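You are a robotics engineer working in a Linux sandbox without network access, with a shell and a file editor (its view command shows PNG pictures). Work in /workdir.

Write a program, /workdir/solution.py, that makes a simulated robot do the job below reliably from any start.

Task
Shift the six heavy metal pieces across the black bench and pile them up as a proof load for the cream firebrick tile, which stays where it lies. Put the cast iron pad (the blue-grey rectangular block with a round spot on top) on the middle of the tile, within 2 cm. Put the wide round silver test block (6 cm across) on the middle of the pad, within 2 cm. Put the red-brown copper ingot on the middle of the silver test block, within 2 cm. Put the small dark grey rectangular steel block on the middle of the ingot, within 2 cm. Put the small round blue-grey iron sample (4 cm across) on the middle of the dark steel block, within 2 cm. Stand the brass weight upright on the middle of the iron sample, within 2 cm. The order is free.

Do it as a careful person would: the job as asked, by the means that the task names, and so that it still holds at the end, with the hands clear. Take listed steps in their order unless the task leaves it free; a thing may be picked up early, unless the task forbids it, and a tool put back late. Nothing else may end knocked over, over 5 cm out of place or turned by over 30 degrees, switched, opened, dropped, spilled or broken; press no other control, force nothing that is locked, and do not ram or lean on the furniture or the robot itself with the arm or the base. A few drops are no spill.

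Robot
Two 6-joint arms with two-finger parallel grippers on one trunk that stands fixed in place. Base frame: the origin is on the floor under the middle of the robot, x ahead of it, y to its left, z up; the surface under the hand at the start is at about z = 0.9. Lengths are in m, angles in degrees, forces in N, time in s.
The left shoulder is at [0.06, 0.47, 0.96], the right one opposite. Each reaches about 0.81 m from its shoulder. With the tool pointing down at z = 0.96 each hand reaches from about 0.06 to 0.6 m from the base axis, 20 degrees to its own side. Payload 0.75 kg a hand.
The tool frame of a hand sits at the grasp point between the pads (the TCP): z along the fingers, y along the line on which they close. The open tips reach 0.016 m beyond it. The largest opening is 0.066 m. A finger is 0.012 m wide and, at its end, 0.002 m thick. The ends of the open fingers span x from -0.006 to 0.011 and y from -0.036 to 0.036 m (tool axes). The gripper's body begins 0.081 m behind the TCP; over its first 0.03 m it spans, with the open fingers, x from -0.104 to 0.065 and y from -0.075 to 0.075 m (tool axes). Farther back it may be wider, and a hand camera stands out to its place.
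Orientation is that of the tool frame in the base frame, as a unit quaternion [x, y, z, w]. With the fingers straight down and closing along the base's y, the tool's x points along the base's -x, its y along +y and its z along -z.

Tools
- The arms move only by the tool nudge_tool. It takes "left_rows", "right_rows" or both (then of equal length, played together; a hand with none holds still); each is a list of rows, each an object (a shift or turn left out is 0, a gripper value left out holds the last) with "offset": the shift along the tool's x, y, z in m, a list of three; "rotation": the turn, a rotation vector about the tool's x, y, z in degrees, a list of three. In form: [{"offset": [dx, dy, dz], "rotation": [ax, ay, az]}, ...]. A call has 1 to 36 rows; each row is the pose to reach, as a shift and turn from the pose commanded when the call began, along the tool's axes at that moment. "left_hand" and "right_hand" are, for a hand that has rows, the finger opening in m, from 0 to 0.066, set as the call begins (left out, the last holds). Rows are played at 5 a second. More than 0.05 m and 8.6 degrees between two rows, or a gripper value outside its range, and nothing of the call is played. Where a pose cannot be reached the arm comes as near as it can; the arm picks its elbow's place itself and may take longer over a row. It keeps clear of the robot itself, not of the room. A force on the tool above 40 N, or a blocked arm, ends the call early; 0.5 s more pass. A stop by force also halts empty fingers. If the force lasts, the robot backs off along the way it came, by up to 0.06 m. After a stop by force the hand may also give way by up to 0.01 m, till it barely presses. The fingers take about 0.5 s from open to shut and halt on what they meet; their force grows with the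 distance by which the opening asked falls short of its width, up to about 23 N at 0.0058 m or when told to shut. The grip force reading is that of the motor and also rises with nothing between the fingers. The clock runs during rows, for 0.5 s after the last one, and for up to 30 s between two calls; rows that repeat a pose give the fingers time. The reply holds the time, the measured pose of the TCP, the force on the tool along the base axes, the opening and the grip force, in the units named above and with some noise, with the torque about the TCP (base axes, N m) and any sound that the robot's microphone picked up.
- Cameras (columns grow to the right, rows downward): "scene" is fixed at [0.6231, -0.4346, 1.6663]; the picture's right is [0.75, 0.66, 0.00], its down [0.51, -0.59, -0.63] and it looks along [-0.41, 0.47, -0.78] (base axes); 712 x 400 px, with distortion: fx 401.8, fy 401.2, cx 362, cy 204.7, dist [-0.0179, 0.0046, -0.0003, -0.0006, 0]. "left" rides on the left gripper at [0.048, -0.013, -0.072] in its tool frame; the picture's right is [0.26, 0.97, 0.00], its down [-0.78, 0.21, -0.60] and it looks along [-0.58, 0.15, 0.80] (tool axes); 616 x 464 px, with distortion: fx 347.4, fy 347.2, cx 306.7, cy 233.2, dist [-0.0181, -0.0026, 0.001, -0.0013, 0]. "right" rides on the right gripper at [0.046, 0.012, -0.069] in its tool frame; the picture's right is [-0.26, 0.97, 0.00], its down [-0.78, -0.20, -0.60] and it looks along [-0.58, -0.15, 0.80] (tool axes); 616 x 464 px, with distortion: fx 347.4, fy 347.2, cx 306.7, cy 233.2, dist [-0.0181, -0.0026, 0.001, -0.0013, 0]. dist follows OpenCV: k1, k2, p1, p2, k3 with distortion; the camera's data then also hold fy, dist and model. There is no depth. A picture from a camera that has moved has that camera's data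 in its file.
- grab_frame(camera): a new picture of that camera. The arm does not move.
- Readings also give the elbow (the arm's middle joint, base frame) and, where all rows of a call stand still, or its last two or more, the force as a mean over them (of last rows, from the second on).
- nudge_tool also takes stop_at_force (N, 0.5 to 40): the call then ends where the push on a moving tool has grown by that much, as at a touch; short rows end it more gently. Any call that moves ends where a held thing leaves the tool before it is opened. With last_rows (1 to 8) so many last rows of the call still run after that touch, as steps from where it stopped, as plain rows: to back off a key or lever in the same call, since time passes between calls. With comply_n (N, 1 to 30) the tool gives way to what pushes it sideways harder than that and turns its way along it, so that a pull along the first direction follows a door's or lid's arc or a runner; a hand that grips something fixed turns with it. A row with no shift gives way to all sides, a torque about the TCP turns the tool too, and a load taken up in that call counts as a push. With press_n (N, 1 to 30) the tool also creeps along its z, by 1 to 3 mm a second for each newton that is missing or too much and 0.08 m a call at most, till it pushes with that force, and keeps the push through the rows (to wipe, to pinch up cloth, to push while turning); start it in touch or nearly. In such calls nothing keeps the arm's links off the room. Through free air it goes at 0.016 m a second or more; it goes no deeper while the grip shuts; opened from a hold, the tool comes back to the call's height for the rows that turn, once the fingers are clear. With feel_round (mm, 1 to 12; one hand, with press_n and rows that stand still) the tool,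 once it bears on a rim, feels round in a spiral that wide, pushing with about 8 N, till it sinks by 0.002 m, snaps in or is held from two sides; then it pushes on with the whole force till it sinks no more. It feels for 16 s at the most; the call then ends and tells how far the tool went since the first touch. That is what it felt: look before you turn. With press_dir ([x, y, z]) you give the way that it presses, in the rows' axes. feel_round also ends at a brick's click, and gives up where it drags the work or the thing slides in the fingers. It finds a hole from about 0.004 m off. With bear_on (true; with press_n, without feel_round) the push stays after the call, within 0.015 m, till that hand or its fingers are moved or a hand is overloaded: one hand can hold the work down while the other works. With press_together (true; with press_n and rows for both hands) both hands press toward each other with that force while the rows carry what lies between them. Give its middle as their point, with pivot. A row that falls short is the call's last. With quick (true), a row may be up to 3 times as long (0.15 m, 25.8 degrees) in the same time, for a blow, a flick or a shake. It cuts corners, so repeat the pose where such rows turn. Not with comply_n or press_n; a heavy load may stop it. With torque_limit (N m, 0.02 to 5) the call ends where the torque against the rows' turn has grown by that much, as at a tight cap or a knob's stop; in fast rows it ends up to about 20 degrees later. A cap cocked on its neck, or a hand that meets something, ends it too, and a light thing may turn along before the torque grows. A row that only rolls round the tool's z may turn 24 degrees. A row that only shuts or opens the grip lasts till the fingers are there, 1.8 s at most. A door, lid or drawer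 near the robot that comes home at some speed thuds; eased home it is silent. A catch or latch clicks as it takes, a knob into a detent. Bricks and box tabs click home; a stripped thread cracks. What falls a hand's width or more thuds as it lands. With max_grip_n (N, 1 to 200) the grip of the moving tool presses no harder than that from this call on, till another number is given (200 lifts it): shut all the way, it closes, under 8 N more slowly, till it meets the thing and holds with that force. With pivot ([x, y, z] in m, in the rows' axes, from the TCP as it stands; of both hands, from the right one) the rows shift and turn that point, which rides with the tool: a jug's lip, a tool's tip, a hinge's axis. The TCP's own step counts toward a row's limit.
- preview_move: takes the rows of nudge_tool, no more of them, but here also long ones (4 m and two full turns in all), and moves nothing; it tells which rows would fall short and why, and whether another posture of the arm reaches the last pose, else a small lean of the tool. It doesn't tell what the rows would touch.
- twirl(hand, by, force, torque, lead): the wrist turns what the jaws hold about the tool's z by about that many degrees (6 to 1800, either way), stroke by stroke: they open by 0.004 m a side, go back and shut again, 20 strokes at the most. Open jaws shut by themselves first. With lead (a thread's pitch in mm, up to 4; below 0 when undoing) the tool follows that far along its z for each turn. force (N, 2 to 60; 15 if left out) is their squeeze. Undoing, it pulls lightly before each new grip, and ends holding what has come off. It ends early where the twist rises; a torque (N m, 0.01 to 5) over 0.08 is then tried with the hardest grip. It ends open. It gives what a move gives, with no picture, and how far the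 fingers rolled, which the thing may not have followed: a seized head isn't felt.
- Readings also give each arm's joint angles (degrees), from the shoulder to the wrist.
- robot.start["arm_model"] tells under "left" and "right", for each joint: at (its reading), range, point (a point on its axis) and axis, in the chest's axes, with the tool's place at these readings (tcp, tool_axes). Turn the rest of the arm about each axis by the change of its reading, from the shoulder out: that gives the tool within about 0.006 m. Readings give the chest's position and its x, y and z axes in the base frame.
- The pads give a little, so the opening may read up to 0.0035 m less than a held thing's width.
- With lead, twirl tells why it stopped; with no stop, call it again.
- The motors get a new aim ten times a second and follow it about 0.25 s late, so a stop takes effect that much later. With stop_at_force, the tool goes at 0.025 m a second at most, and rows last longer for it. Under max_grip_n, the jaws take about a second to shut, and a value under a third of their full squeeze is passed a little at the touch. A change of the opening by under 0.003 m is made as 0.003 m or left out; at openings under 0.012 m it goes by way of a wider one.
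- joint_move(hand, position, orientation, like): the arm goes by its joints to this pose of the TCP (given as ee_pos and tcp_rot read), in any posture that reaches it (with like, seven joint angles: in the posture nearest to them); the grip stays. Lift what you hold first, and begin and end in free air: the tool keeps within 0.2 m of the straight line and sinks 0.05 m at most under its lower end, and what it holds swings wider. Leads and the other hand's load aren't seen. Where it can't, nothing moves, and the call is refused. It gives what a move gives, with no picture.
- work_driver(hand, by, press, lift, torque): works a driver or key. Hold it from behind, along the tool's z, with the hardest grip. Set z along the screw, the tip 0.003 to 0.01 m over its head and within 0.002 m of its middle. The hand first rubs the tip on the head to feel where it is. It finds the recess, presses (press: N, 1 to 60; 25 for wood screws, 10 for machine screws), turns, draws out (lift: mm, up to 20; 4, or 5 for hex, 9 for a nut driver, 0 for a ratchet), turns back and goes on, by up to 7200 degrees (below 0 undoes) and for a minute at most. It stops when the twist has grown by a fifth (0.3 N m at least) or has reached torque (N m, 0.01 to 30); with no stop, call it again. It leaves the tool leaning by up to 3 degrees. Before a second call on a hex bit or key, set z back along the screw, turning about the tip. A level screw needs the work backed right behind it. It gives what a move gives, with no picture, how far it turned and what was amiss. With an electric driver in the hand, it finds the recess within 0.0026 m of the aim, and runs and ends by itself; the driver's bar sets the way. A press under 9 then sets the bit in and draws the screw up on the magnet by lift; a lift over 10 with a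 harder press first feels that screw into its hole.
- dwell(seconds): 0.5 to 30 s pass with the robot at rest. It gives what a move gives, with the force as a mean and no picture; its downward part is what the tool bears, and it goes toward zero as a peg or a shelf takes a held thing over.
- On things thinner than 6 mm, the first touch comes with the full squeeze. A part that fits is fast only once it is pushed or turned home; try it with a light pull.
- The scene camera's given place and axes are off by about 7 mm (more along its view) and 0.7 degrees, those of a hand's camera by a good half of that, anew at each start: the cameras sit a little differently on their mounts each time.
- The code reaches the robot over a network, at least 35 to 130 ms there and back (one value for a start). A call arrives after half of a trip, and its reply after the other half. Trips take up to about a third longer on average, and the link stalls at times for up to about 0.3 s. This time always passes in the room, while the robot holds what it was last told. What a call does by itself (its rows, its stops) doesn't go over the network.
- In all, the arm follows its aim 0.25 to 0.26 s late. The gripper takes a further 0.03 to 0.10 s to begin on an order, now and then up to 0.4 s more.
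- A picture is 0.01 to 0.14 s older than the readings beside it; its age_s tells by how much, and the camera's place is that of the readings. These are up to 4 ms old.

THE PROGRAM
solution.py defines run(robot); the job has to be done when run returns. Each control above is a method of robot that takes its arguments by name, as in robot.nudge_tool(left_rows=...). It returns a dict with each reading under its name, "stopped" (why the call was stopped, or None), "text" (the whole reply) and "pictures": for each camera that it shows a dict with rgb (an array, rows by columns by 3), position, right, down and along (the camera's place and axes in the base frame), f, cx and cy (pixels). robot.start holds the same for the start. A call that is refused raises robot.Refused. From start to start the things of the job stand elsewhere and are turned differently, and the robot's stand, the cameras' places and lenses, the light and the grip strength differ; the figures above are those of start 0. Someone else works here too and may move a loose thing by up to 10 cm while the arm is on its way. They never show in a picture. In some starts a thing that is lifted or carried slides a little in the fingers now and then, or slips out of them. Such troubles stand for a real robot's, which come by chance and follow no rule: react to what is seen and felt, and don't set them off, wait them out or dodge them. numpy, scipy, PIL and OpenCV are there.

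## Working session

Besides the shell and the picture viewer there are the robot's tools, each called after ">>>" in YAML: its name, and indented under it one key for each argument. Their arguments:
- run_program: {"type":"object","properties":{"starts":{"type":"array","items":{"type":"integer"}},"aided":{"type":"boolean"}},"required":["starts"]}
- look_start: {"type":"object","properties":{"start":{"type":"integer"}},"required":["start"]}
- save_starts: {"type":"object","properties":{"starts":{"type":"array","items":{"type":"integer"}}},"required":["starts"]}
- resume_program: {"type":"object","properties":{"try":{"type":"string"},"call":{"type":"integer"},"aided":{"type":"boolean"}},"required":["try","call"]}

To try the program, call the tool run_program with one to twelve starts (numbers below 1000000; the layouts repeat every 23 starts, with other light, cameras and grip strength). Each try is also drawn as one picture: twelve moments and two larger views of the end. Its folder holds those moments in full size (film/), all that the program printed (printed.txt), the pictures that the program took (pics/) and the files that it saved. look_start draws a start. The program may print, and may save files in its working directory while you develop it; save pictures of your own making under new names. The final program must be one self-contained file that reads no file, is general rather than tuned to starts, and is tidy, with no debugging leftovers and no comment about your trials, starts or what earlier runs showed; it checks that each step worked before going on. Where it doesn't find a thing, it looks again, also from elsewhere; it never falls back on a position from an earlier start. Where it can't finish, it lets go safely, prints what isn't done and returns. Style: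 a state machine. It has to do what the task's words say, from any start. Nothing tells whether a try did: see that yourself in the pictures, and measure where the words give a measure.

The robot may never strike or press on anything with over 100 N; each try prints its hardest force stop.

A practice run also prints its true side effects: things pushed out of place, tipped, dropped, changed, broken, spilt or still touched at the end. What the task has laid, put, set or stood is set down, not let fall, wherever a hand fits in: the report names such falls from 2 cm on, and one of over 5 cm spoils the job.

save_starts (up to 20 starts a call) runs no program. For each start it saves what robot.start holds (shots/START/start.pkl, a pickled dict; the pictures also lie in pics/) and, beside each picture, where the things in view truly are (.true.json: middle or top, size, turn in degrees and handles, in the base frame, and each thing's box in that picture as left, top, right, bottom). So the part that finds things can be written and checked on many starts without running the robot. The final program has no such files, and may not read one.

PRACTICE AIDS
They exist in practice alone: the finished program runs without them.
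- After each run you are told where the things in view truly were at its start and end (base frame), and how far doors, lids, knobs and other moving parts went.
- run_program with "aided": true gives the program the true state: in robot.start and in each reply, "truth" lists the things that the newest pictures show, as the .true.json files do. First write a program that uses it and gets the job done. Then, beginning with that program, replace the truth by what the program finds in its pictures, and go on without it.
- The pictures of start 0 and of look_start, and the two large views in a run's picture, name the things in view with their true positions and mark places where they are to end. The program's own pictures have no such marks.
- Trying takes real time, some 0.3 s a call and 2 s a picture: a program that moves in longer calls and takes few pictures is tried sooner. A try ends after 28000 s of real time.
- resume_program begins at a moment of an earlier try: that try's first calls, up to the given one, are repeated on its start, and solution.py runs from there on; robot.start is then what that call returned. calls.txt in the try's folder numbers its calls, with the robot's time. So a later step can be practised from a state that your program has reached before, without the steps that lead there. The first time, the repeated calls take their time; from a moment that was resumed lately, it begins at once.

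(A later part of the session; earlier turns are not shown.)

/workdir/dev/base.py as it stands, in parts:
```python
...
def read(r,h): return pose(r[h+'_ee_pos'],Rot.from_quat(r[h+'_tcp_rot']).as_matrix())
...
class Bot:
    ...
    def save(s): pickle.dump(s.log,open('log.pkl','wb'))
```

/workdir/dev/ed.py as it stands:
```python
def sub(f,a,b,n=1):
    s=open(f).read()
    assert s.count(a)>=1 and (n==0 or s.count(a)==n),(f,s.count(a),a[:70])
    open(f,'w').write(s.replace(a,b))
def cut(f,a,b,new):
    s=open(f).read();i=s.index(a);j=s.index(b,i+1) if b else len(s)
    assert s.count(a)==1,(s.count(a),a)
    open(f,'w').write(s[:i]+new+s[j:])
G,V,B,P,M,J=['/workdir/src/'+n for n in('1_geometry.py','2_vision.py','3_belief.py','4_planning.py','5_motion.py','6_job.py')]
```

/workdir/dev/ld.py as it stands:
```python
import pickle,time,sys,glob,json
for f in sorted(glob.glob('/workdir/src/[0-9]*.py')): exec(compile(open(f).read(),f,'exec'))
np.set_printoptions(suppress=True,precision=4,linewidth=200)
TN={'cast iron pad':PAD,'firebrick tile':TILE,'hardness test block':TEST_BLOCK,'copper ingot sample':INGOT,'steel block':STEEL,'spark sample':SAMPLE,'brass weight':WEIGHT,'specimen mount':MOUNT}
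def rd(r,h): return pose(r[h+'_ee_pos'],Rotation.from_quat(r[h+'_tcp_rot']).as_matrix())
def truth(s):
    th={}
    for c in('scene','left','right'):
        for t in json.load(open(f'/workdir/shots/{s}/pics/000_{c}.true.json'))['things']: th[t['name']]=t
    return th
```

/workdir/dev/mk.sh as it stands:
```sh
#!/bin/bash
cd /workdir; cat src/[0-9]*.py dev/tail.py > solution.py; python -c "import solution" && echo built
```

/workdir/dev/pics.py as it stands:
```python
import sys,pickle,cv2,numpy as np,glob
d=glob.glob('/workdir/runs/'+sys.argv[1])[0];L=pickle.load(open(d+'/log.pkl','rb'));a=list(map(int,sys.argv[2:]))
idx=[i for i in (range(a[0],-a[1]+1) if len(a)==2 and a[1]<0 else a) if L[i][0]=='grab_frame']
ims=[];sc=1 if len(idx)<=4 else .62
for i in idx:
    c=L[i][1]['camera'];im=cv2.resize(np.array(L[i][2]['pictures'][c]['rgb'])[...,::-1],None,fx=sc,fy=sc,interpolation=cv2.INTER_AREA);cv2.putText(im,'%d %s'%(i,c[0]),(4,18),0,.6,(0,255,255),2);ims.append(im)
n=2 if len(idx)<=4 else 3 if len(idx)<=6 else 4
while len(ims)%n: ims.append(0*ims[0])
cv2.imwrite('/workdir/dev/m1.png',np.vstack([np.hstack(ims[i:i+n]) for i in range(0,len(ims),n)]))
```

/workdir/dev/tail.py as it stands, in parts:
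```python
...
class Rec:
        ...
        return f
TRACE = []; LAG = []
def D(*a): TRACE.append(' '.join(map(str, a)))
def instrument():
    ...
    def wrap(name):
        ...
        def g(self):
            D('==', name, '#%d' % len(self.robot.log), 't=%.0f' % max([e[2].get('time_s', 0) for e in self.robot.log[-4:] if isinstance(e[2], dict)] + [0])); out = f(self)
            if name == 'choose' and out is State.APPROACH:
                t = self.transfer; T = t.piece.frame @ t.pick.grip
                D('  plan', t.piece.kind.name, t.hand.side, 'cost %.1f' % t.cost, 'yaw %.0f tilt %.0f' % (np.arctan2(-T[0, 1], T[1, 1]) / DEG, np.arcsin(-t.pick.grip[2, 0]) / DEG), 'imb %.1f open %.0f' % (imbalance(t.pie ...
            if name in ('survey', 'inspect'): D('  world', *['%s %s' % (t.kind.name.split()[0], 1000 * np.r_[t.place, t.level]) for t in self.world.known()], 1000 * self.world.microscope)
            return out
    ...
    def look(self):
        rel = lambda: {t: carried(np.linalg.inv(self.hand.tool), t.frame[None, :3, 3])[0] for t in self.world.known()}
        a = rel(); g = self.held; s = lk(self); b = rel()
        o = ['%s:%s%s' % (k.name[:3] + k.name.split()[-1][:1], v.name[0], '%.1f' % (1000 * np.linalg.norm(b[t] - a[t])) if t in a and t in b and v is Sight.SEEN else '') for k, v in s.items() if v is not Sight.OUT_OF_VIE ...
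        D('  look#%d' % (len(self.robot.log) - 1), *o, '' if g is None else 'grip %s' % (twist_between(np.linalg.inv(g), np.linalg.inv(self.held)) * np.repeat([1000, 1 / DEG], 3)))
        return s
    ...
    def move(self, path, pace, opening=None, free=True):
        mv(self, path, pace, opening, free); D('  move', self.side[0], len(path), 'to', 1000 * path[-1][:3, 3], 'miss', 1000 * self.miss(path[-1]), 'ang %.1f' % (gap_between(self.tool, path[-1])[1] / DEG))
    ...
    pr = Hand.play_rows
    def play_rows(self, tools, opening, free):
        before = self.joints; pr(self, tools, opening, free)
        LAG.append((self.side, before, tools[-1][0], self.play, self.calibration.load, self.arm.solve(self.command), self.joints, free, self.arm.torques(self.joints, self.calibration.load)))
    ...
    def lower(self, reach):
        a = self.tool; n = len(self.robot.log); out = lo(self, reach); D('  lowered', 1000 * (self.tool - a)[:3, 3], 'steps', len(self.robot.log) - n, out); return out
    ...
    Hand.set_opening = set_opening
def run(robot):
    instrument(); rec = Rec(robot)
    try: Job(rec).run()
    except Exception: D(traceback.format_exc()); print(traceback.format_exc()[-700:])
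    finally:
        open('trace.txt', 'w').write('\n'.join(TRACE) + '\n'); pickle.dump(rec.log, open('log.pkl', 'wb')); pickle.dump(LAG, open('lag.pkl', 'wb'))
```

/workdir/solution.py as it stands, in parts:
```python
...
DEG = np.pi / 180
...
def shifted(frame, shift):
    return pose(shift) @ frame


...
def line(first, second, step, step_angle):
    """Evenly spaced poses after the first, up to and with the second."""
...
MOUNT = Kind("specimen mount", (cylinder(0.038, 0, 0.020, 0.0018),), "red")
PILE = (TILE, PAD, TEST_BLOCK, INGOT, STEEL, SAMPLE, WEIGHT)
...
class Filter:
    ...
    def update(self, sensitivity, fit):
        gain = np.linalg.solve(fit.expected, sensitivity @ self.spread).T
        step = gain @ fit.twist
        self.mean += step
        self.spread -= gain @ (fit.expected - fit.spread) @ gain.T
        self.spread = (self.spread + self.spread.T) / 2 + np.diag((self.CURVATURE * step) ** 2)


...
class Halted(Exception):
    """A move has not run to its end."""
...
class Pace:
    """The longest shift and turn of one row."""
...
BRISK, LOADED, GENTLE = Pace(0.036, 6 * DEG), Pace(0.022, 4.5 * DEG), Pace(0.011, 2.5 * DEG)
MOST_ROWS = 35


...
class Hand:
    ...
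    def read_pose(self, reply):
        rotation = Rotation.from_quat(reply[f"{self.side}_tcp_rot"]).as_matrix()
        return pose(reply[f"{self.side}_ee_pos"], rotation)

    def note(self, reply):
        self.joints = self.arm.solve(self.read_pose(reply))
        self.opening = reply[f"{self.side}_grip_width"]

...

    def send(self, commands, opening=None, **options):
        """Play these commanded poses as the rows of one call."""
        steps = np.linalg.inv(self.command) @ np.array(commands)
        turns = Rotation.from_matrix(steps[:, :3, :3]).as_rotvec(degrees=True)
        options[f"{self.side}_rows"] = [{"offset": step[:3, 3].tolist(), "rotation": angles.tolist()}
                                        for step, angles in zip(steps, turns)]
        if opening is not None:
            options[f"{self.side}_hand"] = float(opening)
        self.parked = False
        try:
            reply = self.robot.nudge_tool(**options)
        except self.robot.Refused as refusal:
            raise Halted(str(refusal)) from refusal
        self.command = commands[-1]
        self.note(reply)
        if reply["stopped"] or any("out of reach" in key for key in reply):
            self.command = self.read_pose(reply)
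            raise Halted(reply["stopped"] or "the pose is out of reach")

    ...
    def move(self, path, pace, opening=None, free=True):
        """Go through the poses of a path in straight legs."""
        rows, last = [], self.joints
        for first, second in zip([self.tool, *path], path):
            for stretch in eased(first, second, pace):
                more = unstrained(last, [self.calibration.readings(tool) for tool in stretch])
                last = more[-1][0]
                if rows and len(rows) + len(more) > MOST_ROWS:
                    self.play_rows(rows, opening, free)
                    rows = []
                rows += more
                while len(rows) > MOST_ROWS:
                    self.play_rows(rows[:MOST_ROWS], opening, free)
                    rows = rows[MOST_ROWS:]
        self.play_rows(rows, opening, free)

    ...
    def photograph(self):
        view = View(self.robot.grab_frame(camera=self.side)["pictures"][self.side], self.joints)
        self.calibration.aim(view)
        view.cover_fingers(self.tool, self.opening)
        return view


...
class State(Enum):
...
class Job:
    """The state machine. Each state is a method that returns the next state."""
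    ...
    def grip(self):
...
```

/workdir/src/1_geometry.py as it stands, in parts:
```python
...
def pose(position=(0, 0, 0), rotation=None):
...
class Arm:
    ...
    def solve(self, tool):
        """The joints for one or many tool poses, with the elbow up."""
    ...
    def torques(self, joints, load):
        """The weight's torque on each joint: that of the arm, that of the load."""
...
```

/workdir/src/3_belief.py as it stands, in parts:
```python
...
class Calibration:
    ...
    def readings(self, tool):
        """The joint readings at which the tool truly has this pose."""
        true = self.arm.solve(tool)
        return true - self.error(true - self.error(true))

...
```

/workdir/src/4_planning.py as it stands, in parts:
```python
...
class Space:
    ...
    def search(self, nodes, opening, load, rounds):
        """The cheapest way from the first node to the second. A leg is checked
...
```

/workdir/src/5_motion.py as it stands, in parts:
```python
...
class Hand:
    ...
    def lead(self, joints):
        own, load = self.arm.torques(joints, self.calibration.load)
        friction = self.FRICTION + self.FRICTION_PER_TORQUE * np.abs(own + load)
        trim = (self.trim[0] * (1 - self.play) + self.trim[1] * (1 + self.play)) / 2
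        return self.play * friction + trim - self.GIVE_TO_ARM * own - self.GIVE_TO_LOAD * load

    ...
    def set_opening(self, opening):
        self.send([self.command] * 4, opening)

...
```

```bash
cd /workdir && grep -n "plan iron" -A32 runs/011_start8/trace.txt | cut -c1-190 | head -70; echo; head -c 1500 runs/011_start5/printed.txt; echo; tail -30 runs/011_start5/calls.txt | cut -c1-200; python dev/pics.py 011_start3 131 140 152 161 184 188
```

```text
129:  plan iron sample right cost 8.2 yaw -165 tilt -40 imb 0.0 open 60 lift [-24.   0.   0.   0.   0.  30.] to steel block
130-== approach #123 t=210
131-  move r 1 to [315.7  81.3 970.7] miss [-0.1  0.1  0.5] ang 0.3
132-  look#125 iros:S0.8 spem:S0.9 
133-  move r 1 to [344.   88.8 935.7] miss [0.5 2.3 1. ] ang 0.7
134-  look#127 iros:S0.3 spem:S0.3 
135-  move r 1 to [344.   88.7 935.7] miss [-1.4 -0.6  0.4] ang 0.4
136-  move r 1 to [344.   88.7 935.7] miss [ 0.2  0.3 -0.4] ang 0.3
137-  move r 1 to [359.1  92.8 917.1] miss [-0.5  1.7 -0.1] ang 0.4
138-  look#131 iros:S0.3 spem:S0.3 
139-== grip #132 t=235
140-  opening 0.0 -> 40.2 moved [ 0.6  1.5 -0.3]
141-== lift #133 t=237
142-  move r 1 to [335.9  92.7 916.9] miss [-4.   1.5  0.4] ang 0.7
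143-  move r 1 to [339.8  91.3 946.3] miss [ 1.6 -1.5 -0.7] ang 0.4
144-  look#135 spem:S0.5 iros:S grip [-0.1 -0.2 -0.2 -0.  -0.8 -0. ]
145-== carry #136 t=242
146-!! A move has ended early: stopped in row 5 (right hand): the held thing left the tool; the commanded pose is now the measured one
147-== recover #137 t=244
148-  move r 1 to [319.6  84.2 982.4] miss [ -0.9   0.5 -14.7] ang 1.3
149-== choose #139 t=248
150-== search #139 t=248
151-  move r 1 to [ 298.7   75.8 1020.2] miss [-1.6  1.1  3.8] ang 0.6
152-  look#140 iros:M spem:S0.5 
153-  move r 2 to [ 337.9  -16.3 1052.4] miss [0.1 1.5 1.9] ang 0.3
154-  look#144 iros:S15.4 spem:S0.9 
155-== choose #145 t=273
156:  plan iron sample right cost 3.8 yaw -165 tilt -40 imb 0.0 open 60 lift [ 0.  0. 30.] to steel block
157-== approach #145 t=273
158-  move r 2 to [289.   91.4 970.7] miss [ 0.3 -0.9 -1. ] ang 0.3
159-  look#148 iros:M spem:S2.0 
160-  move r 1 to [289.   91.4 970.7] miss [0.6 0.7 1.2] ang 0.2
161-!! The iron sample does not show where it is expected.
162-== choose #150 t=287
163-== search #150 t=287
164-  move r 1 to [ 298.3   77.4 1020.2] miss [0.6 0.8 0.3] ang 0.5
165-  look#151 iros:M spem:S1.1 
166-  move r 2 to [ 304.2    2.7 1052.3] miss [-0.5  0.8 -2.2] ang 0.3
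167-  look#155 iros:S0.3 spem:S0.5 
168-== choose #156 t=308
169:  plan iron sample right cost 3.8 yaw -165 tilt -40 imb 0.0 open 60 lift [ 0.  0. 30.] to steel block
170-== approach #156 t=308
171-  move r 2 to [289.   91.2 970.7] miss [-0.9  1.3  3.4] ang 0.5
172-  look#159 iros:M spem:S1.3 
173-  move r 1 to [289.   91.2 970.7] miss [-0.6  0.3 -6.9] ang 0.5
174-!! The iron sample does not show where it is expected.
175-== choose #161 t=328
176-== search #161 t=328
177-  move r 1 to [ 298.3   77.2 1020.2] miss [-0.7  0.1  1.7] ang 0.4
178-  look#162 iros:M spem:S0.9 
179-  move r 2 to [ 304.1    2.5 1052.3] miss [-0.6  0.1  3. ] ang 0.5
180-  look#166 iros:S0.3 spem:S0.3 
181-== choose #167 t=349
182:  plan iron sample right cost 3.9 yaw -150 tilt -40 imb 0.0 open 60 lift [ 0.  0. 30.] to steel block
183-== approach #167 t=349
184-  move r 2 to [294.3  78.4 970.7] miss [ 0.8  0.9 -0.4] ang 0.3
185-  look#169 iros:M spem:S1.4 
186-  move r 1 to [294.3  78.4 970.7] miss [-0.   0.6  0.1] ang 0.2
187-!! The iron sample does not show where it is expected.
188-== choose #171 t=361
189-== search #171 t=361
190-  move r 1 to [ 298.3   77.  1020.2] miss [-0.  -0.5  2.5] ang 0.3
191-  look#172 iros:S0.6 spem:S0.6 
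192-== choose #173 t=363
193:  plan iron sample right cost 4.0 yaw 15 tilt 40 imb 0.0 open 60 lift [ 0.  0. 30.] to steel block
194-== approach #173 t=363
195-  move r 2 to [293.7  92.2 976.5] miss [ 0.1 -0.4  0.5] ang 0.2
196-  look#176 iros:M spem:S0.1 
197-  move r 1 to [293.7  92.2 976.5] miss [ 1.1 -0.8  1.2] ang 0.2
198-!! The iron sample does not show where it is expected.

A move has ended early: stopped in row 9 (right hand): the force on the tool passed its limit at 40 N (the readings are from after the stop); the commanded pose is now the measured one
A move has ended early: row 1 steps farther than a row can; nothing moved
A move has ended early: row 1 steps farther than a row can; nothing moved
A move has ended early: row 1 steps farther than a row can; nothing moved
A move has ended early: row 1 steps farther than a row can; nothing moved
A move has ended early: row 1 steps farther than a row can; nothing moved
A move has ended early: row 1 steps farther than a row can; nothing moved
A move has ended early: row 1 steps farther than a row can; nothing moved
A move has ended early: row 1 steps farther than a row can; nothing moved
A move has ended early: row 1 steps farther than a row can; nothing moved
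A move has ended early: row 1 steps farther than a row can; nothing moved
A move has ended early: row 1 steps farther than a row can; nothing moved
A move has ended early: row 1 steps farther than a row can; nothing moved
A move has ended early: row 1 steps farther than a row can; nothing moved
A move has ended early: row 1 steps farther than a row can; nothing moved
A move has ended early: row 1 steps farther than a row can; nothing moved
A move has ended early: row 1 steps farther than a row can; nothing moved
A move has ended early: row 1 steps farther than a row can; nothing moved
A move has ended early: row 1 steps farther than a row ca
88 156.8 s nudge_tool
89 158.1 s nudge_tool
90 158.2 s grab_frame
91 159.4 s nudge_tool
92 160.7 s nudge_tool
93 161.7 s nudge_tool
94 162.7 s nudge_tool
95 163.7 s nudge_tool
96 166.1 s nudge_tool
97 168.9 s nudge_tool
98 169.1 s grab_frame
99 174.5 s nudge_tool
100 179.4 s nudge_tool
101 187.2 s nudge_tool
102 191.8 s nudge_tool
103 199.8 s nudge_tool
104 205.1 s nudge_tool
105 205.3 s grab_frame
106 209.8 s nudge_tool
107 209.9 s grab_frame
108 212.0 s nudge_tool
109 213.2 s nudge_tool
110 215.2 s nudge_tool
111 215.3 s grab_frame
112 216.7 s nudge_tool
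113 218.3 s nudge_tool
114 220.2 s nudge_tool
115 220.3 s grab_frame
116 222.8 s nudge_tool
117 225.2 s nudge_tool
```

View /workdir/dev/m1.png

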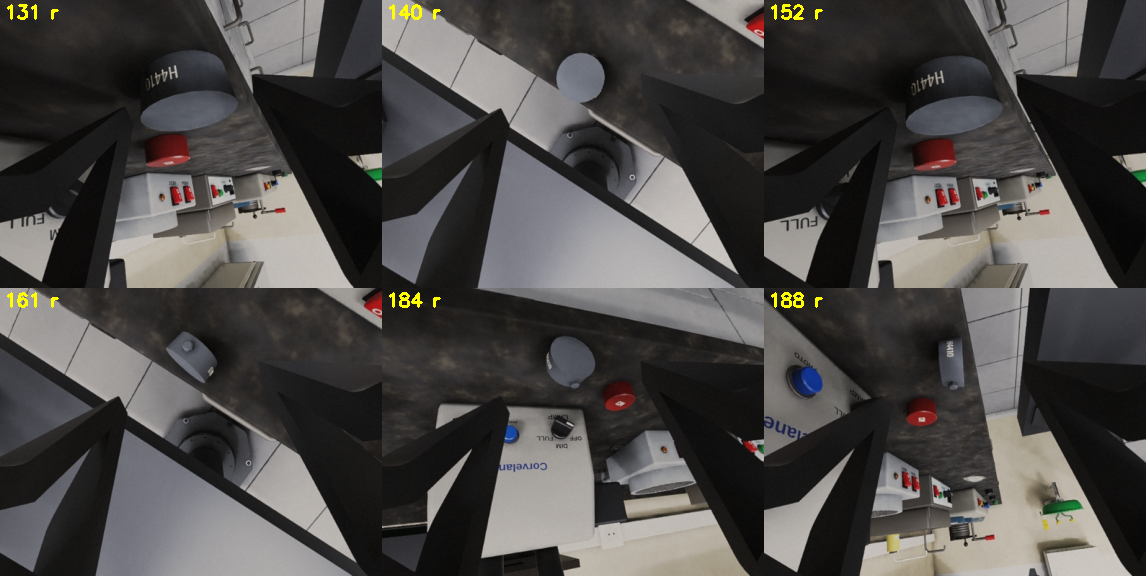

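```bash
cd /workdir && cat > dev/slips.py <<'E'
import sys,glob,pickle,re
for d in sys.argv[1:]:
  for f in sorted(glob.glob(f'/workdir/runs/{d}*/log.pkl')):
    L=pickle.load(open(f,'rb'));T=open(f.replace('log.pkl','trace.txt')).read().split('\n')
    for i,(n,k,o) in enumerate(L):
        if isinstance(o,dict) and o.get('stopped') and 'left the tool' in o['stopped']:
            s='right' if 'right_rows' in k else 'left'
            plan=[l for j,l in enumerate(T) if l.startswith('  plan') and int(re.search(r'#(\d+)',T[j+1]).group(1))<=i][-1]
            g=[j for j in range(i) if L[j][1].get(s+'_hand')==0.0][-1]
            print(f.split('/')[-2],i,plan[:70]);print('   grip',g,L[g][2]['time_s'],L[g][2][s+'_ee_pos'],L[g][2][s+'_grip_width'],L[g][2][s+'_grasp_force'],'rows',len(k[s+'_rows']))
            print('   slip',o['time_s'],o[s+'_ee_pos'],o[s+'_grip_width'],o[s+'_grasp_force'],o['stopped'][:30],[x for x in o if 'sound' in x or 'heard' in x], o['text'][-160:].replace('\n',' | '))
E
python dev/slips.py 009 010 011; python dev/pics.py 011_start8 131 135 140 144 148 172; grep -n "plan" runs/01[01]_*/trace.txt | awk '{$1="";print}' | cut -c1-75 | sort | head -70
```

```text
010_start2 41   plan cast iron pad right cost 0.8 yaw 92 tilt -0 imb 0.0 open 66 lif
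   grip 40 68.3 [0.4004, -0.2514, 0.9229] 0.0499 25.2 rows 6
   slip 70.5 [0.4011, -0.2502, 0.9598] 0.0 20.0 stopped in row 6 (right hand): [] xes: [[1.0, 0.0, 0.0], [0.0, 1.0, 0.0], [0.0, 0.0, 1.0]] | stopped in row 6 (right hand): the held thing left the tool; the commanded pose is now the measured one
010_start2 144   plan iron sample right cost 2.2 yaw 60 tilt 40 imb 0.0 open 60 lift 
   grip 143 236.2 [0.305, 0.1546, 0.9244] 0.0409 25.2 rows 6
   slip 238.6 [0.3045, 0.1559, 0.9622] 0.0 18.3 stopped in row 6 (right hand): [] xes: [[1.0, 0.0, 0.0], [0.0, 1.0, 0.0], [0.0, 0.0, 1.0]] | stopped in row 6 (right hand): the held thing left the tool; the commanded pose is now the measured one
011_start3 133   plan iron sample right cost 2.3 yaw 75 tilt 40 imb 0.0 open 60 lift 
   grip 132 237.4 [0.2914, 0.1473, 0.926] 0.041 26.4 rows 6
   slip 239.4 [0.2908, 0.1493, 0.967] 0.0 20.4 stopped in row 5 (right hand): [] xes: [[1.0, 0.0, 0.0], [0.0, 1.0, 0.0], [0.0, 0.0, 1.0]] | stopped in row 5 (right hand): the held thing left the tool; the commanded pose is now the measured one
011_start3 154   plan iron sample right cost 1.8 yaw 75 tilt 40 imb 0.0 open 60 lift 
   grip 153 299.9 [0.2907, 0.1415, 0.9245] 0.0407 25.3 rows 6
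   slip 302.3 [0.2896, 0.143, 0.9661] 0.0 20.0 stopped in row 6 (right hand): [] xes: [[1.0, 0.0, 0.0], [0.0, 1.0, 0.0], [0.0, 0.0, 1.0]] | stopped in row 6 (right hand): the held thing left the tool; the commanded pose is now the measured one
011_start8 136   plan iron sample right cost 8.2 yaw -165 tilt -40 imb 0.0 open 60 li
   grip 132 236.9 [0.3501, 0.1008, 0.9142] 0.0402 32.8 rows 30
   slip 244.2 [0.3285, 0.0976, 0.957] 0.0 25.5 stopped in row 5 (right hand): [] xes: [[1.0, 0.0, 0.0], [0.0, 1.0, 0.0], [0.0, 0.0, 1.0]] | stopped in row 5 (right hand): the held thing left the tool; the commanded pose is now the measured one
 The cast iron pad lies elsewhere than planned.
 The iron sample lies elsewhere than planned.
 The iron sample lies elsewhere than planned.
 plan brass weight right cost 0.1 yaw -120 tilt -10 imb 0.0 open 58 lift [ 
 plan brass weight right cost 0.5 yaw -15 tilt 10 imb 0.0 open 58 lift [ 0.
 plan brass weight right cost 1.0 yaw 30 tilt 30 imb 0.0 open 58 lift [ 0. 
 plan brass weight right cost 1.0 yaw 90 tilt 30 imb 0.0 open 58 lift [ 0. 
 plan brass weight right cost 1.1 yaw -75 tilt -30 imb 0.0 open 58 lift [ 0
 plan brass weight right cost 1.1 yaw -90 tilt -30 imb 0.0 open 58 lift [ 0
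 plan brass weight right cost 1.1 yaw 105 tilt 30 imb 0.0 open 58 lift [ 0.
 plan brass weight right cost 1.4 yaw 90 tilt 30 imb 0.0 open 58 lift [ 0. 
 plan brass weight right cost 2.5 yaw -105 tilt -10 imb 0.0 open 58 lift [ 
 plan brass weight right cost 2.5 yaw -105 tilt -10 imb 0.0 open 58 lift [ 
 plan brass weight right cost 2.5 yaw -105 tilt -10 imb 0.0 open 58 lift [ 
 plan brass weight right cost 2.5 yaw -60 tilt -30 imb 0.0 open 58 lift [ 0
 plan brass weight right cost 2.5 yaw -60 tilt -30 imb 0.0 open 58 lift [ 0
 plan brass weight right cost 2.5 yaw 90 tilt 30 imb 0.0 open 58 lift [ 0. 
 plan cast iron pad right cost 0.0 yaw 90 tilt -0 imb 0.0 open 66 lift [ 0.
 plan cast iron pad right cost 0.1 yaw 89 tilt -0 imb 0.0 open 66 lift [ 0.
 plan cast iron pad right cost 0.1 yaw 90 tilt -0 imb 0.0 open 66 lift [ 0.
 plan cast iron pad right cost 0.1 yaw 90 tilt -0 imb 0.0 open 66 lift [ 0.
 plan cast iron pad right cost 0.2 yaw 90 tilt -0 imb 0.0 open 66 lift [ 0.
 plan cast iron pad right cost 0.3 yaw 90 tilt 10 imb 0.0 open 66 lift [ 0.
 plan cast iron pad right cost 0.5 yaw 92 tilt -0 imb 0.0 open 66 lift [ 0.
 plan cast iron pad right cost 0.8 yaw 92 tilt -0 imb 0.0 open 66 lift [ 0.
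 plan copper ingot right cost 0.0 yaw -91 tilt -0 imb 0.0 open 54 lift [ 0.
 plan copper ingot right cost 0.0 yaw -91 tilt -0 imb 0.0 open 54 lift [ 0.
 plan copper ingot right cost 0.0 yaw 91 tilt -0 imb 0.0 open 54 lift [ 0. 
 plan copper ingot right cost 0.1 yaw -90 tilt -10 imb 0.0 open 54 lift [ 0
 plan copper ingot right cost 0.1 yaw 91 tilt 10 imb 0.0 open 54 lift [ 0. 
 plan copper ingot right cost 1.8 yaw -89 tilt -30 imb 0.0 open 54 lift [ 0
 plan iron sample left cost 0.1 yaw -165 tilt -10 imb 0.0 open 60 lift [ 0.
 plan iron sample left cost 1.9 yaw 165 tilt -40 imb 0.0 open 60 lift [ 0. 
 plan iron sample left cost 2.0 yaw 165 tilt -40 imb 0.0 open 60 lift [ 0. 
 plan iron sample left cost 2.0 yaw 165 tilt -40 imb 0.0 open 60 lift [ 0. 
 plan iron sample left cost 3.3 yaw -60 tilt 40 imb 0.0 open 60 lift [ 0. 0
 plan iron sample right cost 1.8 yaw 60 tilt 40 imb 0.0 open 60 lift [ 0. 0
 plan iron sample right cost 1.8 yaw 75 tilt 40 imb 0.0 open 60 lift [ 0. 0
 plan iron sample right cost 2.2 yaw 60 tilt 40 imb 0.0 open 60 lift [ 0. 0
 plan iron sample right cost 2.3 yaw 75 tilt 40 imb 0.0 open 60 lift [ 0. 0
 plan iron sample right cost 3.8 yaw -165 tilt -40 imb 0.0 open 60 lift [ 0
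 plan iron sample right cost 3.8 yaw -165 tilt -40 imb 0.0 open 60 lift [ 0
 plan iron sample right cost 3.9 yaw -150 tilt -40 imb 0.0 open 60 lift [ 0
 plan iron sample right cost 4.0 yaw 15 tilt 40 imb 0.0 open 60 lift [ 0. 0
 plan iron sample right cost 4.9 yaw -120 tilt -50 imb 0.0 open 60 lift [-1
 plan iron sample right cost 8.2 yaw -165 tilt -40 imb 0.0 open 60 lift [-2
 plan silver test block left cost 5.2 yaw -180 tilt -30 imb 0.0 open 66 lif
 plan silver test block right cost 1.4 yaw 60 tilt 10 imb 0.0 open 66 lift 
 plan silver test block right cost 1.8 yaw 60 tilt 20 imb 0.0 open 66 lift 
 plan silver test block right cost 2.1 yaw 60 tilt 20 imb 0.0 open 66 lift 
 plan silver test block right cost 2.3 yaw 75 tilt 20 imb 0.0 open 66 lift 
 plan silver test block right cost 3.6 yaw -135 tilt -30 imb 0.0 open 66 li
 plan steel block left cost 1.4 yaw -64 tilt 30 imb 0.0 open 54 lift [ 0. 0
 plan steel block left cost 2.2 yaw -56 tilt 30 imb 0.0 open 54 lift [ 0. 0
 plan steel block left cost 2.4 yaw -1 tilt 40 imb 0.0 open 54 lift [ 0. 0.
 plan steel block left cost 3.8 yaw 179 tilt -50 imb 0.0 open 54 lift [ 0. 
 plan steel block left cost 6.7 yaw 7 tilt 40 imb 0.0 open 66 lift [-25. -2
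 plan steel block right cost 3.7 yaw 92 tilt 30 imb 0.0 open 62 lift [ 0. 0
```

View /workdir/dev/m1.png

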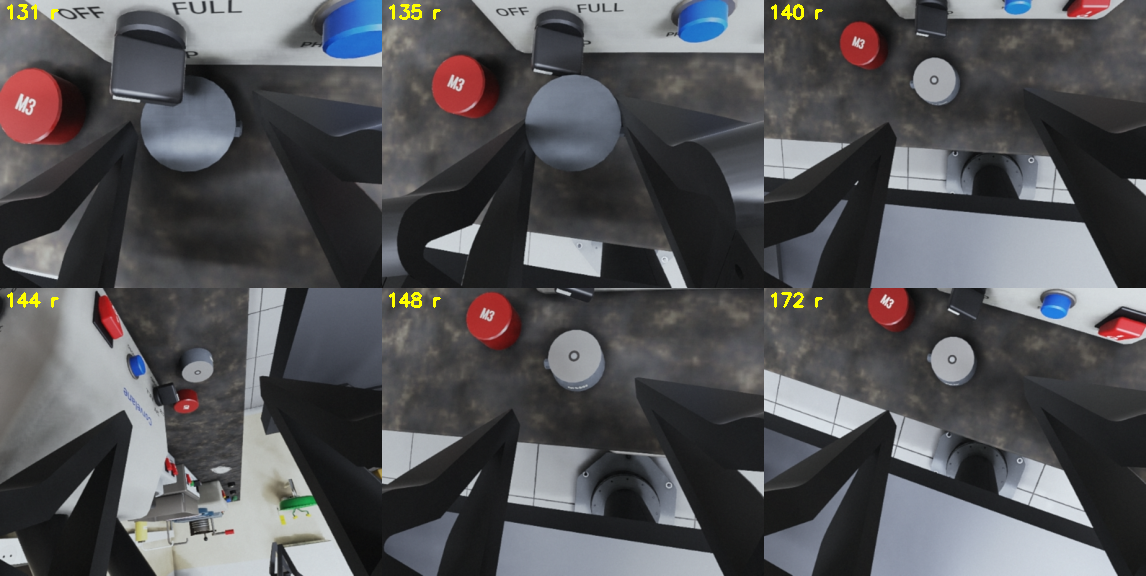

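```bash
cd /workdir && cat dev/rp.py && cat >> dev/tail.py <<'E'
import io, base64, zlib
KINDS = {k.name: k for k in PILE + (MOUNT,)}
class Pk(pickle.Pickler):
    def persistent_id(s, o):
        if isinstance(o, Kind) and KINDS.get(o.name) is o: return 'K' + o.name
        if hasattr(o, 'Refused') and not isinstance(o, type): return 'R'
        if isinstance(o, type) and globals().get(o.__name__) is o: return 'C' + o.__name__
def snap(job):
    b = io.BytesIO(); Pk(b).dump(job.__dict__); return b.getvalue()
def unsnap(data, robot):
    class U(pickle.Unpickler):
        def persistent_load(s, i): return robot if i == 'R' else KINDS[i[1:]] if i[0] == 'K' else globals()[i[1:]]
    job = Job.__new__(Job); job.__dict__.update(U(io.BytesIO(data)).load()); return job
E
cat > dev/mksnap.py <<'E'
import sys,pickle
sys.path.insert(0,'/workdir');sys.path.insert(0,'/workdir/dev')
import solution as S
d=sys.argv[1];L=pickle.load(open(d+'/log.pkl','rb'))
class End(BaseException):pass
class R:
    class Refused(Exception):pass
    def __init__(s):s.start=L[0][2];s.i=0
    def __getattr__(s,n):
        def f(**k):
            s.i+=1
            if s.i>=min(len(L),int(sys.argv[2])):raise End
            assert L[s.i][0]==n,(s.i,n,L[s.i][0])
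            if isinstance(L[s.i][2],str):raise s.Refused(L[s.i][2])
            return L[s.i][2]
        return f
r=R();snaps={}
for st in S.State:
    if st is S.State.DONE:continue
    def w(name):
        f=getattr(S.Job,name)
        def g(self):
            snaps.setdefault((r.i,name),S.snap(self));return f(self)
        setattr(S.Job,name,g)
    w(st.name.lower())
try:S.Job(r).run()
except End:pass
pickle.dump(snaps,open(d+'/snaps.pkl','wb'));print(list(snaps)[-14:])
E
bash dev/mk.sh; (python dev/mksnap.py runs/011_start3 163 & python dev/mksnap.py runs/011_start8 146; wait) 2>&1 | tail; sed -n 120,140p runs/011_start3/calls.txt
```

```text
# replay a log through the current sources
exec(open('/workdir/dev/ld.py').read());exec(open('/workdir/dev/tail.py').read())
class End(BaseException): pass
class Fake:
    class Refused(Exception): pass
    def __init__(s,L,upto=10**9): s.L=L;s.i=0;s.start=L[0][2];s.upto=upto
    def __getattr__(s,n):
        def f(**k):
            s.i+=1
            if s.i>=min(len(s.L),s.upto) or s.L[s.i][0]!=n: raise End(s.i)
            if isinstance(s.L[s.i][2],str): raise s.Refused(s.L[s.i][2])
            return s.L[s.i][2]
        return f
def replay(d,upto=10**9):
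    L=pickle.load(open(d+'/log.pkl','rb'));job=Job(Rec(Fake(L,upto)))
    try: job.run()
    except End as e: D('replay ends at',e)
    return job,L
if __name__=='__main__':
    instrument();job,L=replay(sys.argv[1]);pickle.dump(LAG,open(sys.argv[1]+'/lag.pkl','wb'));print('\n'.join(TRACE[-int(sys.argv[2]):]))
built
A move has ended early: stopped in row 5 (right hand): the held thing left the tool; the commanded pose is now the measured one
The iron sample has slipped out.
A move has ended early: stopped in row 6 (right hand): the held thing left the tool; the commanded pose is now the measured one
The iron sample has slipped out.
A move has ended early: row 20 steps farther than a row can; nothing moved
[(123, 'approach'), (131, 'grip'), (132, 'lift'), (133, 'recover'), (135, 'choose'), (135, 'search'), (140, 'choose'), (140, 'approach'), (152, 'grip'), (153, 'lift'), (154, 'recover'), (156, 'choose'), (156, 'search'), (162, 'recover')]
A move has ended early: stopped in row 5 (right hand): the held thing left the tool; the commanded pose is now the measured one
The iron sample has slipped out.
[(108, 'lift'), (110, 'carry'), (112, 'set_down'), (119, 'release'), (122, 'choose'), (122, 'approach'), (131, 'grip'), (132, 'lift'), (135, 'carry'), (136, 'recover'), (138, 'choose'), (138, 'search'), (144, 'choose'), (144, 'approach')]
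120 206.5 s nudge_tool
121 208.1 s nudge_tool
122 210.8 s nudge_tool
123 210.9 s grab_frame
124 218.8 s nudge_tool
125 225.0 s nudge_tool
126 231.5 s nudge_tool
127 231.6 s grab_frame
128 233.9 s nudge_tool
129 234.0 s grab_frame
130 235.6 s nudge_tool
131 235.7 s grab_frame
132 237.4 s nudge_tool
133 239.4 s nudge_tool
134 243.8 s nudge_tool
135 244.6 s joint_move
136 252.4 s nudge_tool
137 257.7 s nudge_tool
138 265.5 s nudge_tool
139 266.7 s nudge_tool
140 266.8 s grab_frame
```

```bash
cd /workdir && python - <<'E'
exec(open('dev/ed.py').read())
cut(M,'    def send(self, commands','    def play_rows','''    def send(self, commands, opening=None):
        """Play these commanded poses, in as many rows and calls as that takes."""
        commands = np.concatenate([line(first, second, LONGEST.step, LONGEST.angle)
                                   for first, second in zip([self.command, *commands], commands)])
        for index in range(0, len(commands), MOST_ROWS):
            self.nudge(commands[index:index + MOST_ROWS], opening)

    def nudge(self, commands, opening):
        steps = np.linalg.inv(self.command) @ commands
        turns = Rotation.from_matrix(steps[:, :3, :3]).as_rotvec(degrees=True)
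        options = {f"{self.side}_rows": [{"offset": step[:3, 3].tolist(), "rotation": angles.tolist()}
                                         for step, angles in zip(steps, turns)]}
        if opening is not None:
            options[f"{self.side}_hand"] = float(opening)
        self.parked = False
        try:
            reply = self.robot.nudge_tool(**options)
        except self.robot.Refused as refusal:
            raise Halted(str(refusal)) from refusal
        self.command = commands[-1]
        self.note(reply)
        if reply["stopped"] or any("out of reach" in key for key in reply):
            self.command = self.read_pose(reply)
            raise Halted(reply["stopped"] or "the pose is out of reach")

''')
sub(M,'MOST_ROWS = 35\n','LONGEST = Pace(0.048, 8.2 * DEG)\nMOST_ROWS = 36\n')
sub(M,'''                if rows and len(rows) + len(more) > MOST_ROWS:
                    self.play_rows(rows, opening, free)
                    rows = []
                rows += more
                while len(rows) > MOST_ROWS:
                    self.play_rows(rows[:MOST_ROWS], opening, free)
                    rows = rows[MOST_ROWS:]
''','''                if rows and len(rows) + len(more) >= MOST_ROWS:
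                    self.play_rows(rows, opening, free)
                    rows = []
                rows += more
''')
s=open('dev/tail.py').read()
s=s.replace("        def f(**k):\n            try: out","        def f(**k):\n            if len(s.log) > 900: raise SystemError('call budget')\n            try: out")
s=s.replace("D('==', name,","SNAPS.setdefault((len(self.robot.log) - 1, name), snap(self)); D('==', name,")
s=s.replace("TRACE = []; LAG = []","TRACE = []; LAG = []; SNAPS = {}")
s=s.replace("    try: Job(rec).run()\n","    try: main(rec)\n").replace("def run(robot):","def main(rec): Job(rec).run()\ndef run(robot):")
s=s.replace("pickle.dump(LAG, open('lag.pkl', 'wb'))","pickle.dump(LAG, open('lag.pkl', 'wb')); pickle.dump(SNAPS, open('snaps.pkl', 'wb'))")
open('dev/tail.py','w').write(s)
E
cat > dev/xp.py <<'E'
# python dev/xp.py RUN CALL STATE [experiment.py]: build a solution.py that goes on from a snapshot
import sys,pickle,base64,zlib,glob
run,call,state=sys.argv[1:4]
snaps=pickle.load(open(f'/workdir/runs/{run}/snaps.pkl','rb'))
if (int(call),state) not in snaps: print([k for k in snaps if abs(k[0]-int(call))<25]);sys.exit()
code=''.join(open(f).read() for f in sorted(glob.glob('/workdir/src/[0-9]*.py')))+open('/workdir/dev/tail.py').read()
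code+='\nSNAP=%r\ndef main(rec):\n    job=unsnap(zlib.decompress(base64.b64decode(SNAP)),rec);experiment(job)\n'%base64.b64encode(zlib.compress(snaps[int(call),state]))
code+=open(sys.argv[4]).read() if len(sys.argv)>4 else 'def experiment(job): job.run(State.%s)\n'%state.upper()
open('/workdir/solution.py','w').write(code);print('built')
E
cat > dev/e1.py <<'E'
def experiment(job):
    job.grip();h=job.hand;h.calibration.load=0.18;T=h.tool
    try:
        for k in range(1,14):
            h.move([shifted(T,k*0.005*Z)],GENTLE);job.look()
            print(k,'%.1f'%(1000*h.opening),TRACE[-1][-50:])
    except Halted as e: print(k,e);h.photograph()
E
python dev/xp.py 011_start3 131 grip dev/e1.py
```

```text
built
```

>>> resume_program:
  try: "011_start3"
  call: 131

```text
start 3: the program ran to its end; ended at 239 s after 3 calls; force stops 0; side effects: none; picture: runs/012_start3/film.png
truly, at the start (base frame, m): cast iron pad middle [0.448, -0.244, 0.91], turned -90.0 degrees; firebrick tile middle [0.328, -0.115, 0.916], turned -40.0 degrees; hardness test block middle [0.344, 0.0, 0.907], turned -90.0 degrees; copper ingot sample middle [0.441, -0.148, 0.911], turned -90.0 degrees; steel block middle [0.336, 0.092, 0.912], turned 179.0 degrees; spark sample middle [0.289, 0.152, 0.909], turned 3.0 degrees; brass weight middle [0.531, -0.18, 0.929], turned -92.0 degrees; metallurgical microscope photo button middle [0.385, 0.098, 0.946], slid to -0.0 (shut 0.0, open 0.004); metallurgical microscope power switch middle [0.385, 0.05, 0.941], turned to -0.0 degrees (shut 0.0, open 24.0); microscope lamp knob middle [0.379, 0.16, 0.94], turned to 0.0 degrees (shut 0.0, open 120.0); specimen mount middle [0.349, 0.23, 0.91], turned -110.0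 degrees; focus knob middle [0.46, 0.01, 0.948], turned to 0.0 degrees (shut 0.0, open 270.0); objective turret middle [0.617, 0.108, 1.017], turned to 0.0 degrees (shut 0.0, open 120.0); specimen dryer heat switch middle [0.455, 0.42, 0.943], turned to -0.0 degrees (shut 0.0, open 24.0); dishes drawer middle [0.515, 0.07, 0.764], slid to 0.0 (shut 0.0, open 0.44)
truly, at the end (base frame, m): cast iron pad middle [0.327, -0.111, 0.942], turned -39.0 degrees; firebrick tile middle [0.328, -0.114, 0.916], turned -40.0 degrees; hardness test block middle [0.328, -0.112, 0.959], turned -100.0 degrees; copper ingot sample middle [0.327, -0.111, 0.978], turned -75.0 degrees; steel block middle [0.33, -0.11, 1.001], turned 135.0 degrees; spark sample middle [0.289, 0.154, 0.909], turned 2.0 degrees; brass weight middle [0.531, -0.18, 0.929], turned -92.0 degrees; microscope lamp knob middle [0.379, 0.16, 0.94], turned to 0.0 degrees (shut 0.0, open 120.0); specimen mount middle [0.349, 0.23, 0.91], turned -110.0 degrees; metallurgical microscope photo button middle [0.385, 0.098, 0.946], slid to -0.0 (shut 0.0, open 0.004); metallurgical microscope power switch middle [0.385, 0.05, 0.941], turned to -0.0 degrees (shut 0.0, open 24.0); focus knob middle [0.46, 0.01, 0.948], turned to 0.0 degrees (shut 0.0, open 270.0); dishes drawer middle [0.515, 0.07, 0.764], slid to 0.0 (shut 0.0, open 0.44); specimen dryer power switch middle [0.455, 0.47, 0.943], turned to -0.0 degrees (shut 0.0, open 24.0); ultrasonic bath power switch middle [0.444, 0.597, 0.945], turned to -0.0 degrees (shut 0.0, open 24.0); specimen dryer heat switch middle [0.455, 0.42, 0.943], turned to -0.0 degrees (shut 0.0, open 24.0)
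truly, parts that move: metallurgical microscope photo button slides from 0 (shut) to 4 (open) mm: -0 at the start, -0 to -0 on the way, -0 at the end; metallurgical microscope power switch turns from 0 (shut) to 24 (open) degrees: -0 at the start, -0 to -0 on the way, -0 at the end; microscope lamp knob turns from 0 (shut) to 120 (open) degrees: 0 at the start, 0 to 0 on the way, 0 at the end; focus knob turns from 0 (shut) to 270 (open) degrees: 0 at the start, 0 to 0 on the way, 0 at the end; objective turret turns from 0 (shut) to 120 (open) degrees: 0 at the start, 0 to 0 on the way, 0 at the end; specimen dryer heat switch turns from 0 (shut) to 24 (open) degrees: -0 at the start, -0 to -0 on the way, -0 at the end; dishes drawer slides from 0 (shut) to 440 (open) mm: 0 at the start, 0 to 0 on the way, 0 at the end; ultrasonic bath power switch turns from 0 (shut) to 24 (open) degrees: -0 at the start, -0 to -0 on the way, -0 at the end
1 stopped in row 3 (right hand): the held thing left the tool; the commanded pose is now the measured one
```

```bash
cd /workdir && python - <<'E'
import pickle,numpy as np
L=pickle.load(open('runs/012_start3/log.pkl','rb'))
for n,k,o in L:
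    print(n,{a:b for a,b in k.items() if 'rows' not in a},o['time_s'],o.get('right_ee_pos'),o.get('right_grip_width'),o.get('right_grasp_force'),o.get('right_ft_force'))
E
ls runs/012_start3/film runs/012_start3/pics; python - <<'E'
from PIL import Image
import glob
a=Image.open(sorted(glob.glob('/workdir/runs/012_start3/pics/*right.png'))[-1]);b=Image.open('/workdir/runs/011_start3/pics/'+sorted(f.split('/')[-1] for f in glob.glob('/workdir/runs/011_start3/pics/*right.png'))[0])
import pickle,numpy as np
L=pickle.load(open('/workdir/runs/011_start3/log.pkl','rb'))
b=Image.fromarray(np.asarray(L[131][2]['pictures']['right']['rgb'],np.uint8))
m=Image.new('RGB',(1232,464));m.paste(b,(0,0));m.paste(a,(616,0));m.save('/workdir/dev/m1.png')
E
```

```text
start {} 235.7 [0.2917, 0.1469, 0.926] 0.0598 0.1 [-10.4, -23.9, -2.8]
nudge_tool {'right_hand': 0.0} 237.3 [0.2915, 0.1474, 0.926] 0.041 26.2 [-6.6, -16.3, 0.4]
nudge_tool {} 239.1 [0.2919, 0.1505, 0.9456] 0.0 18.8 [-3.9, -11.6, -1.8]
runs/012_start3/film:
00_0s.png
01_22s.png
02_37s.png
03_68s.png
04_81s.png
05_100s.png
06_114s.png
07_138s.png
08_155s.png
09_189s.png
10_211s.png
11_239s.png

runs/012_start3/pics:
158_right.json
158_right.png
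162_right.json
162_right.pngTraceback (most recent call last):
  File "<stdin>", line 4, in <module>
KeyError: 'time_s'
```

View /workdir/dev/m1.png

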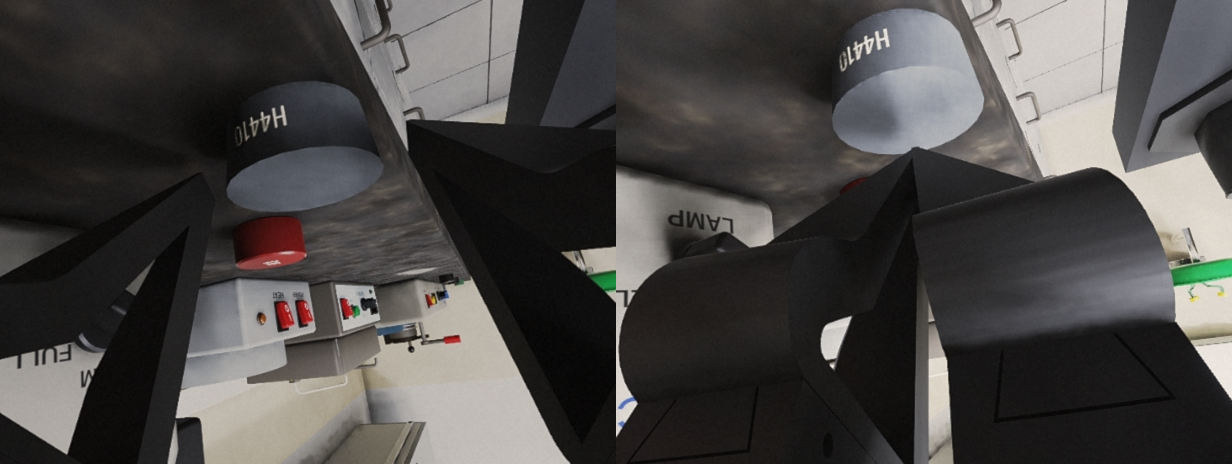

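```bash
cd /workdir && cat dev/ld.py && cat > dev/q1.py <<'E'
exec(open('/workdir/dev/ld.py').read());exec(open('/workdir/dev/tail.py').read())
np.set_printoptions(precision=2)
class R:
    class Refused(Exception):pass
job=unsnap(pickle.load(open('runs/011_start3/snaps.pkl','rb'))[131,'grip'],R())
h=job.hand
print('joints',h.joints/DEG,'play',h.play,'trim',h.trim/DEG,'lead',h.lead(h.joints)/DEG,'cmd-joints',(h.arm.solve(h.command)-h.joints)/DEG)
print('torques',h.arm.torques(h.joints,0.18))
L=pickle.load(open('runs/012_start3/log.pkl','rb'))
for r in L[2][1]['right_rows']:
    c=h.command@pose(r['offset'],Rotation.from_rotvec(r['rotation'],degrees=True).as_matrix())
    print((h.arm.solve(c)-h.joints)/DEG,1000*(c-h.command)[:3,3])
print('end',(h.arm.solve(h.read_pose(L[2][2]))-h.joints)/DEG)
print('wanted',(h.calibration.readings(shifted(h.tool,0.005*Z))-h.joints)/DEG)
E
python dev/q1.py
```

```text
import pickle,time,sys,glob,json
for f in sorted(glob.glob('/workdir/src/[0-9]*.py')): exec(compile(open(f).read(),f,'exec'))
np.set_printoptions(suppress=True,precision=4,linewidth=200)
TN={'cast iron pad':PAD,'firebrick tile':TILE,'hardness test block':TEST_BLOCK,'copper ingot sample':INGOT,'steel block':STEEL,'spark sample':SAMPLE,'brass weight':WEIGHT,'specimen mount':MOUNT}
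def rd(r,h): return pose(r[h+'_ee_pos'],Rotation.from_quat(r[h+'_tcp_rot']).as_matrix())
def truth(s):
    th={}
    for c in('scene','left','right'):
        for t in json.load(open(f'/workdir/shots/{s}/pics/000_{c}.true.json'))['things']: th[t['name']]=t
    return th
joints [ 67.81  38.66  52.91   9.21  35.62 -11.42] play [ 1.   -1.   -1.    1.    1.   -0.49] trim [[ 0.34 -0.33 -0.68  0.1   0.17  0.26]
 [-0.04  0.12 -0.08 -0.08  0.16 -0.09]] lead [ 0.09  0.08 -1.53  0.05  0.27  0.09] cmd-joints [ 0.1   0.08 -1.57  0.09  0.48 -0.01]
torques (array([ 0.  , -8.48,  3.87, -0.07,  0.51,  0.  ]), array([ 0.  , -1.16,  0.74, -0.03,  0.22,  0.  ]))
[ 0.1   3.51 -2.26  0.07  0.89  0.05] [ 0.43  1.33 43.99]
[ 0.1   3.65 -2.5  -0.01  1.26  0.13] [ 0.34  1.13 46.47]
[ 0.1   3.65 -2.5  -0.01  1.26  0.13] [ 0.34  1.13 46.47]
end [ 0.05  0.74 -1.99 -0.1   1.63  0.28]
wanted [ 0.    0.28 -0.47 -0.12  0.74  0.15]
```

```bash
cd /workdir && cat > dev/e1.py <<'E'
def experiment(job):
    job.grip();h=job.hand;h.calibration.load=0.18;T=h.tool;C=h.command
    h.set_opening(0.0);h.set_opening(0.0);print('held',h.opening)
    try:
        for k in range(1,22):
            h.send([shifted(C,k*0.004*Z)]*2);job.look()
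            print(k,'%.1f'%(1000*h.opening),1000*(h.tool-T)[:3,3],TRACE[-1][-50:])
    except Halted as e: print(k,e,1000*(h.tool-T)[:3,3]);h.photograph()
E
python dev/xp.py 011_start3 131 grip dev/e1.py
```

```text
built
```

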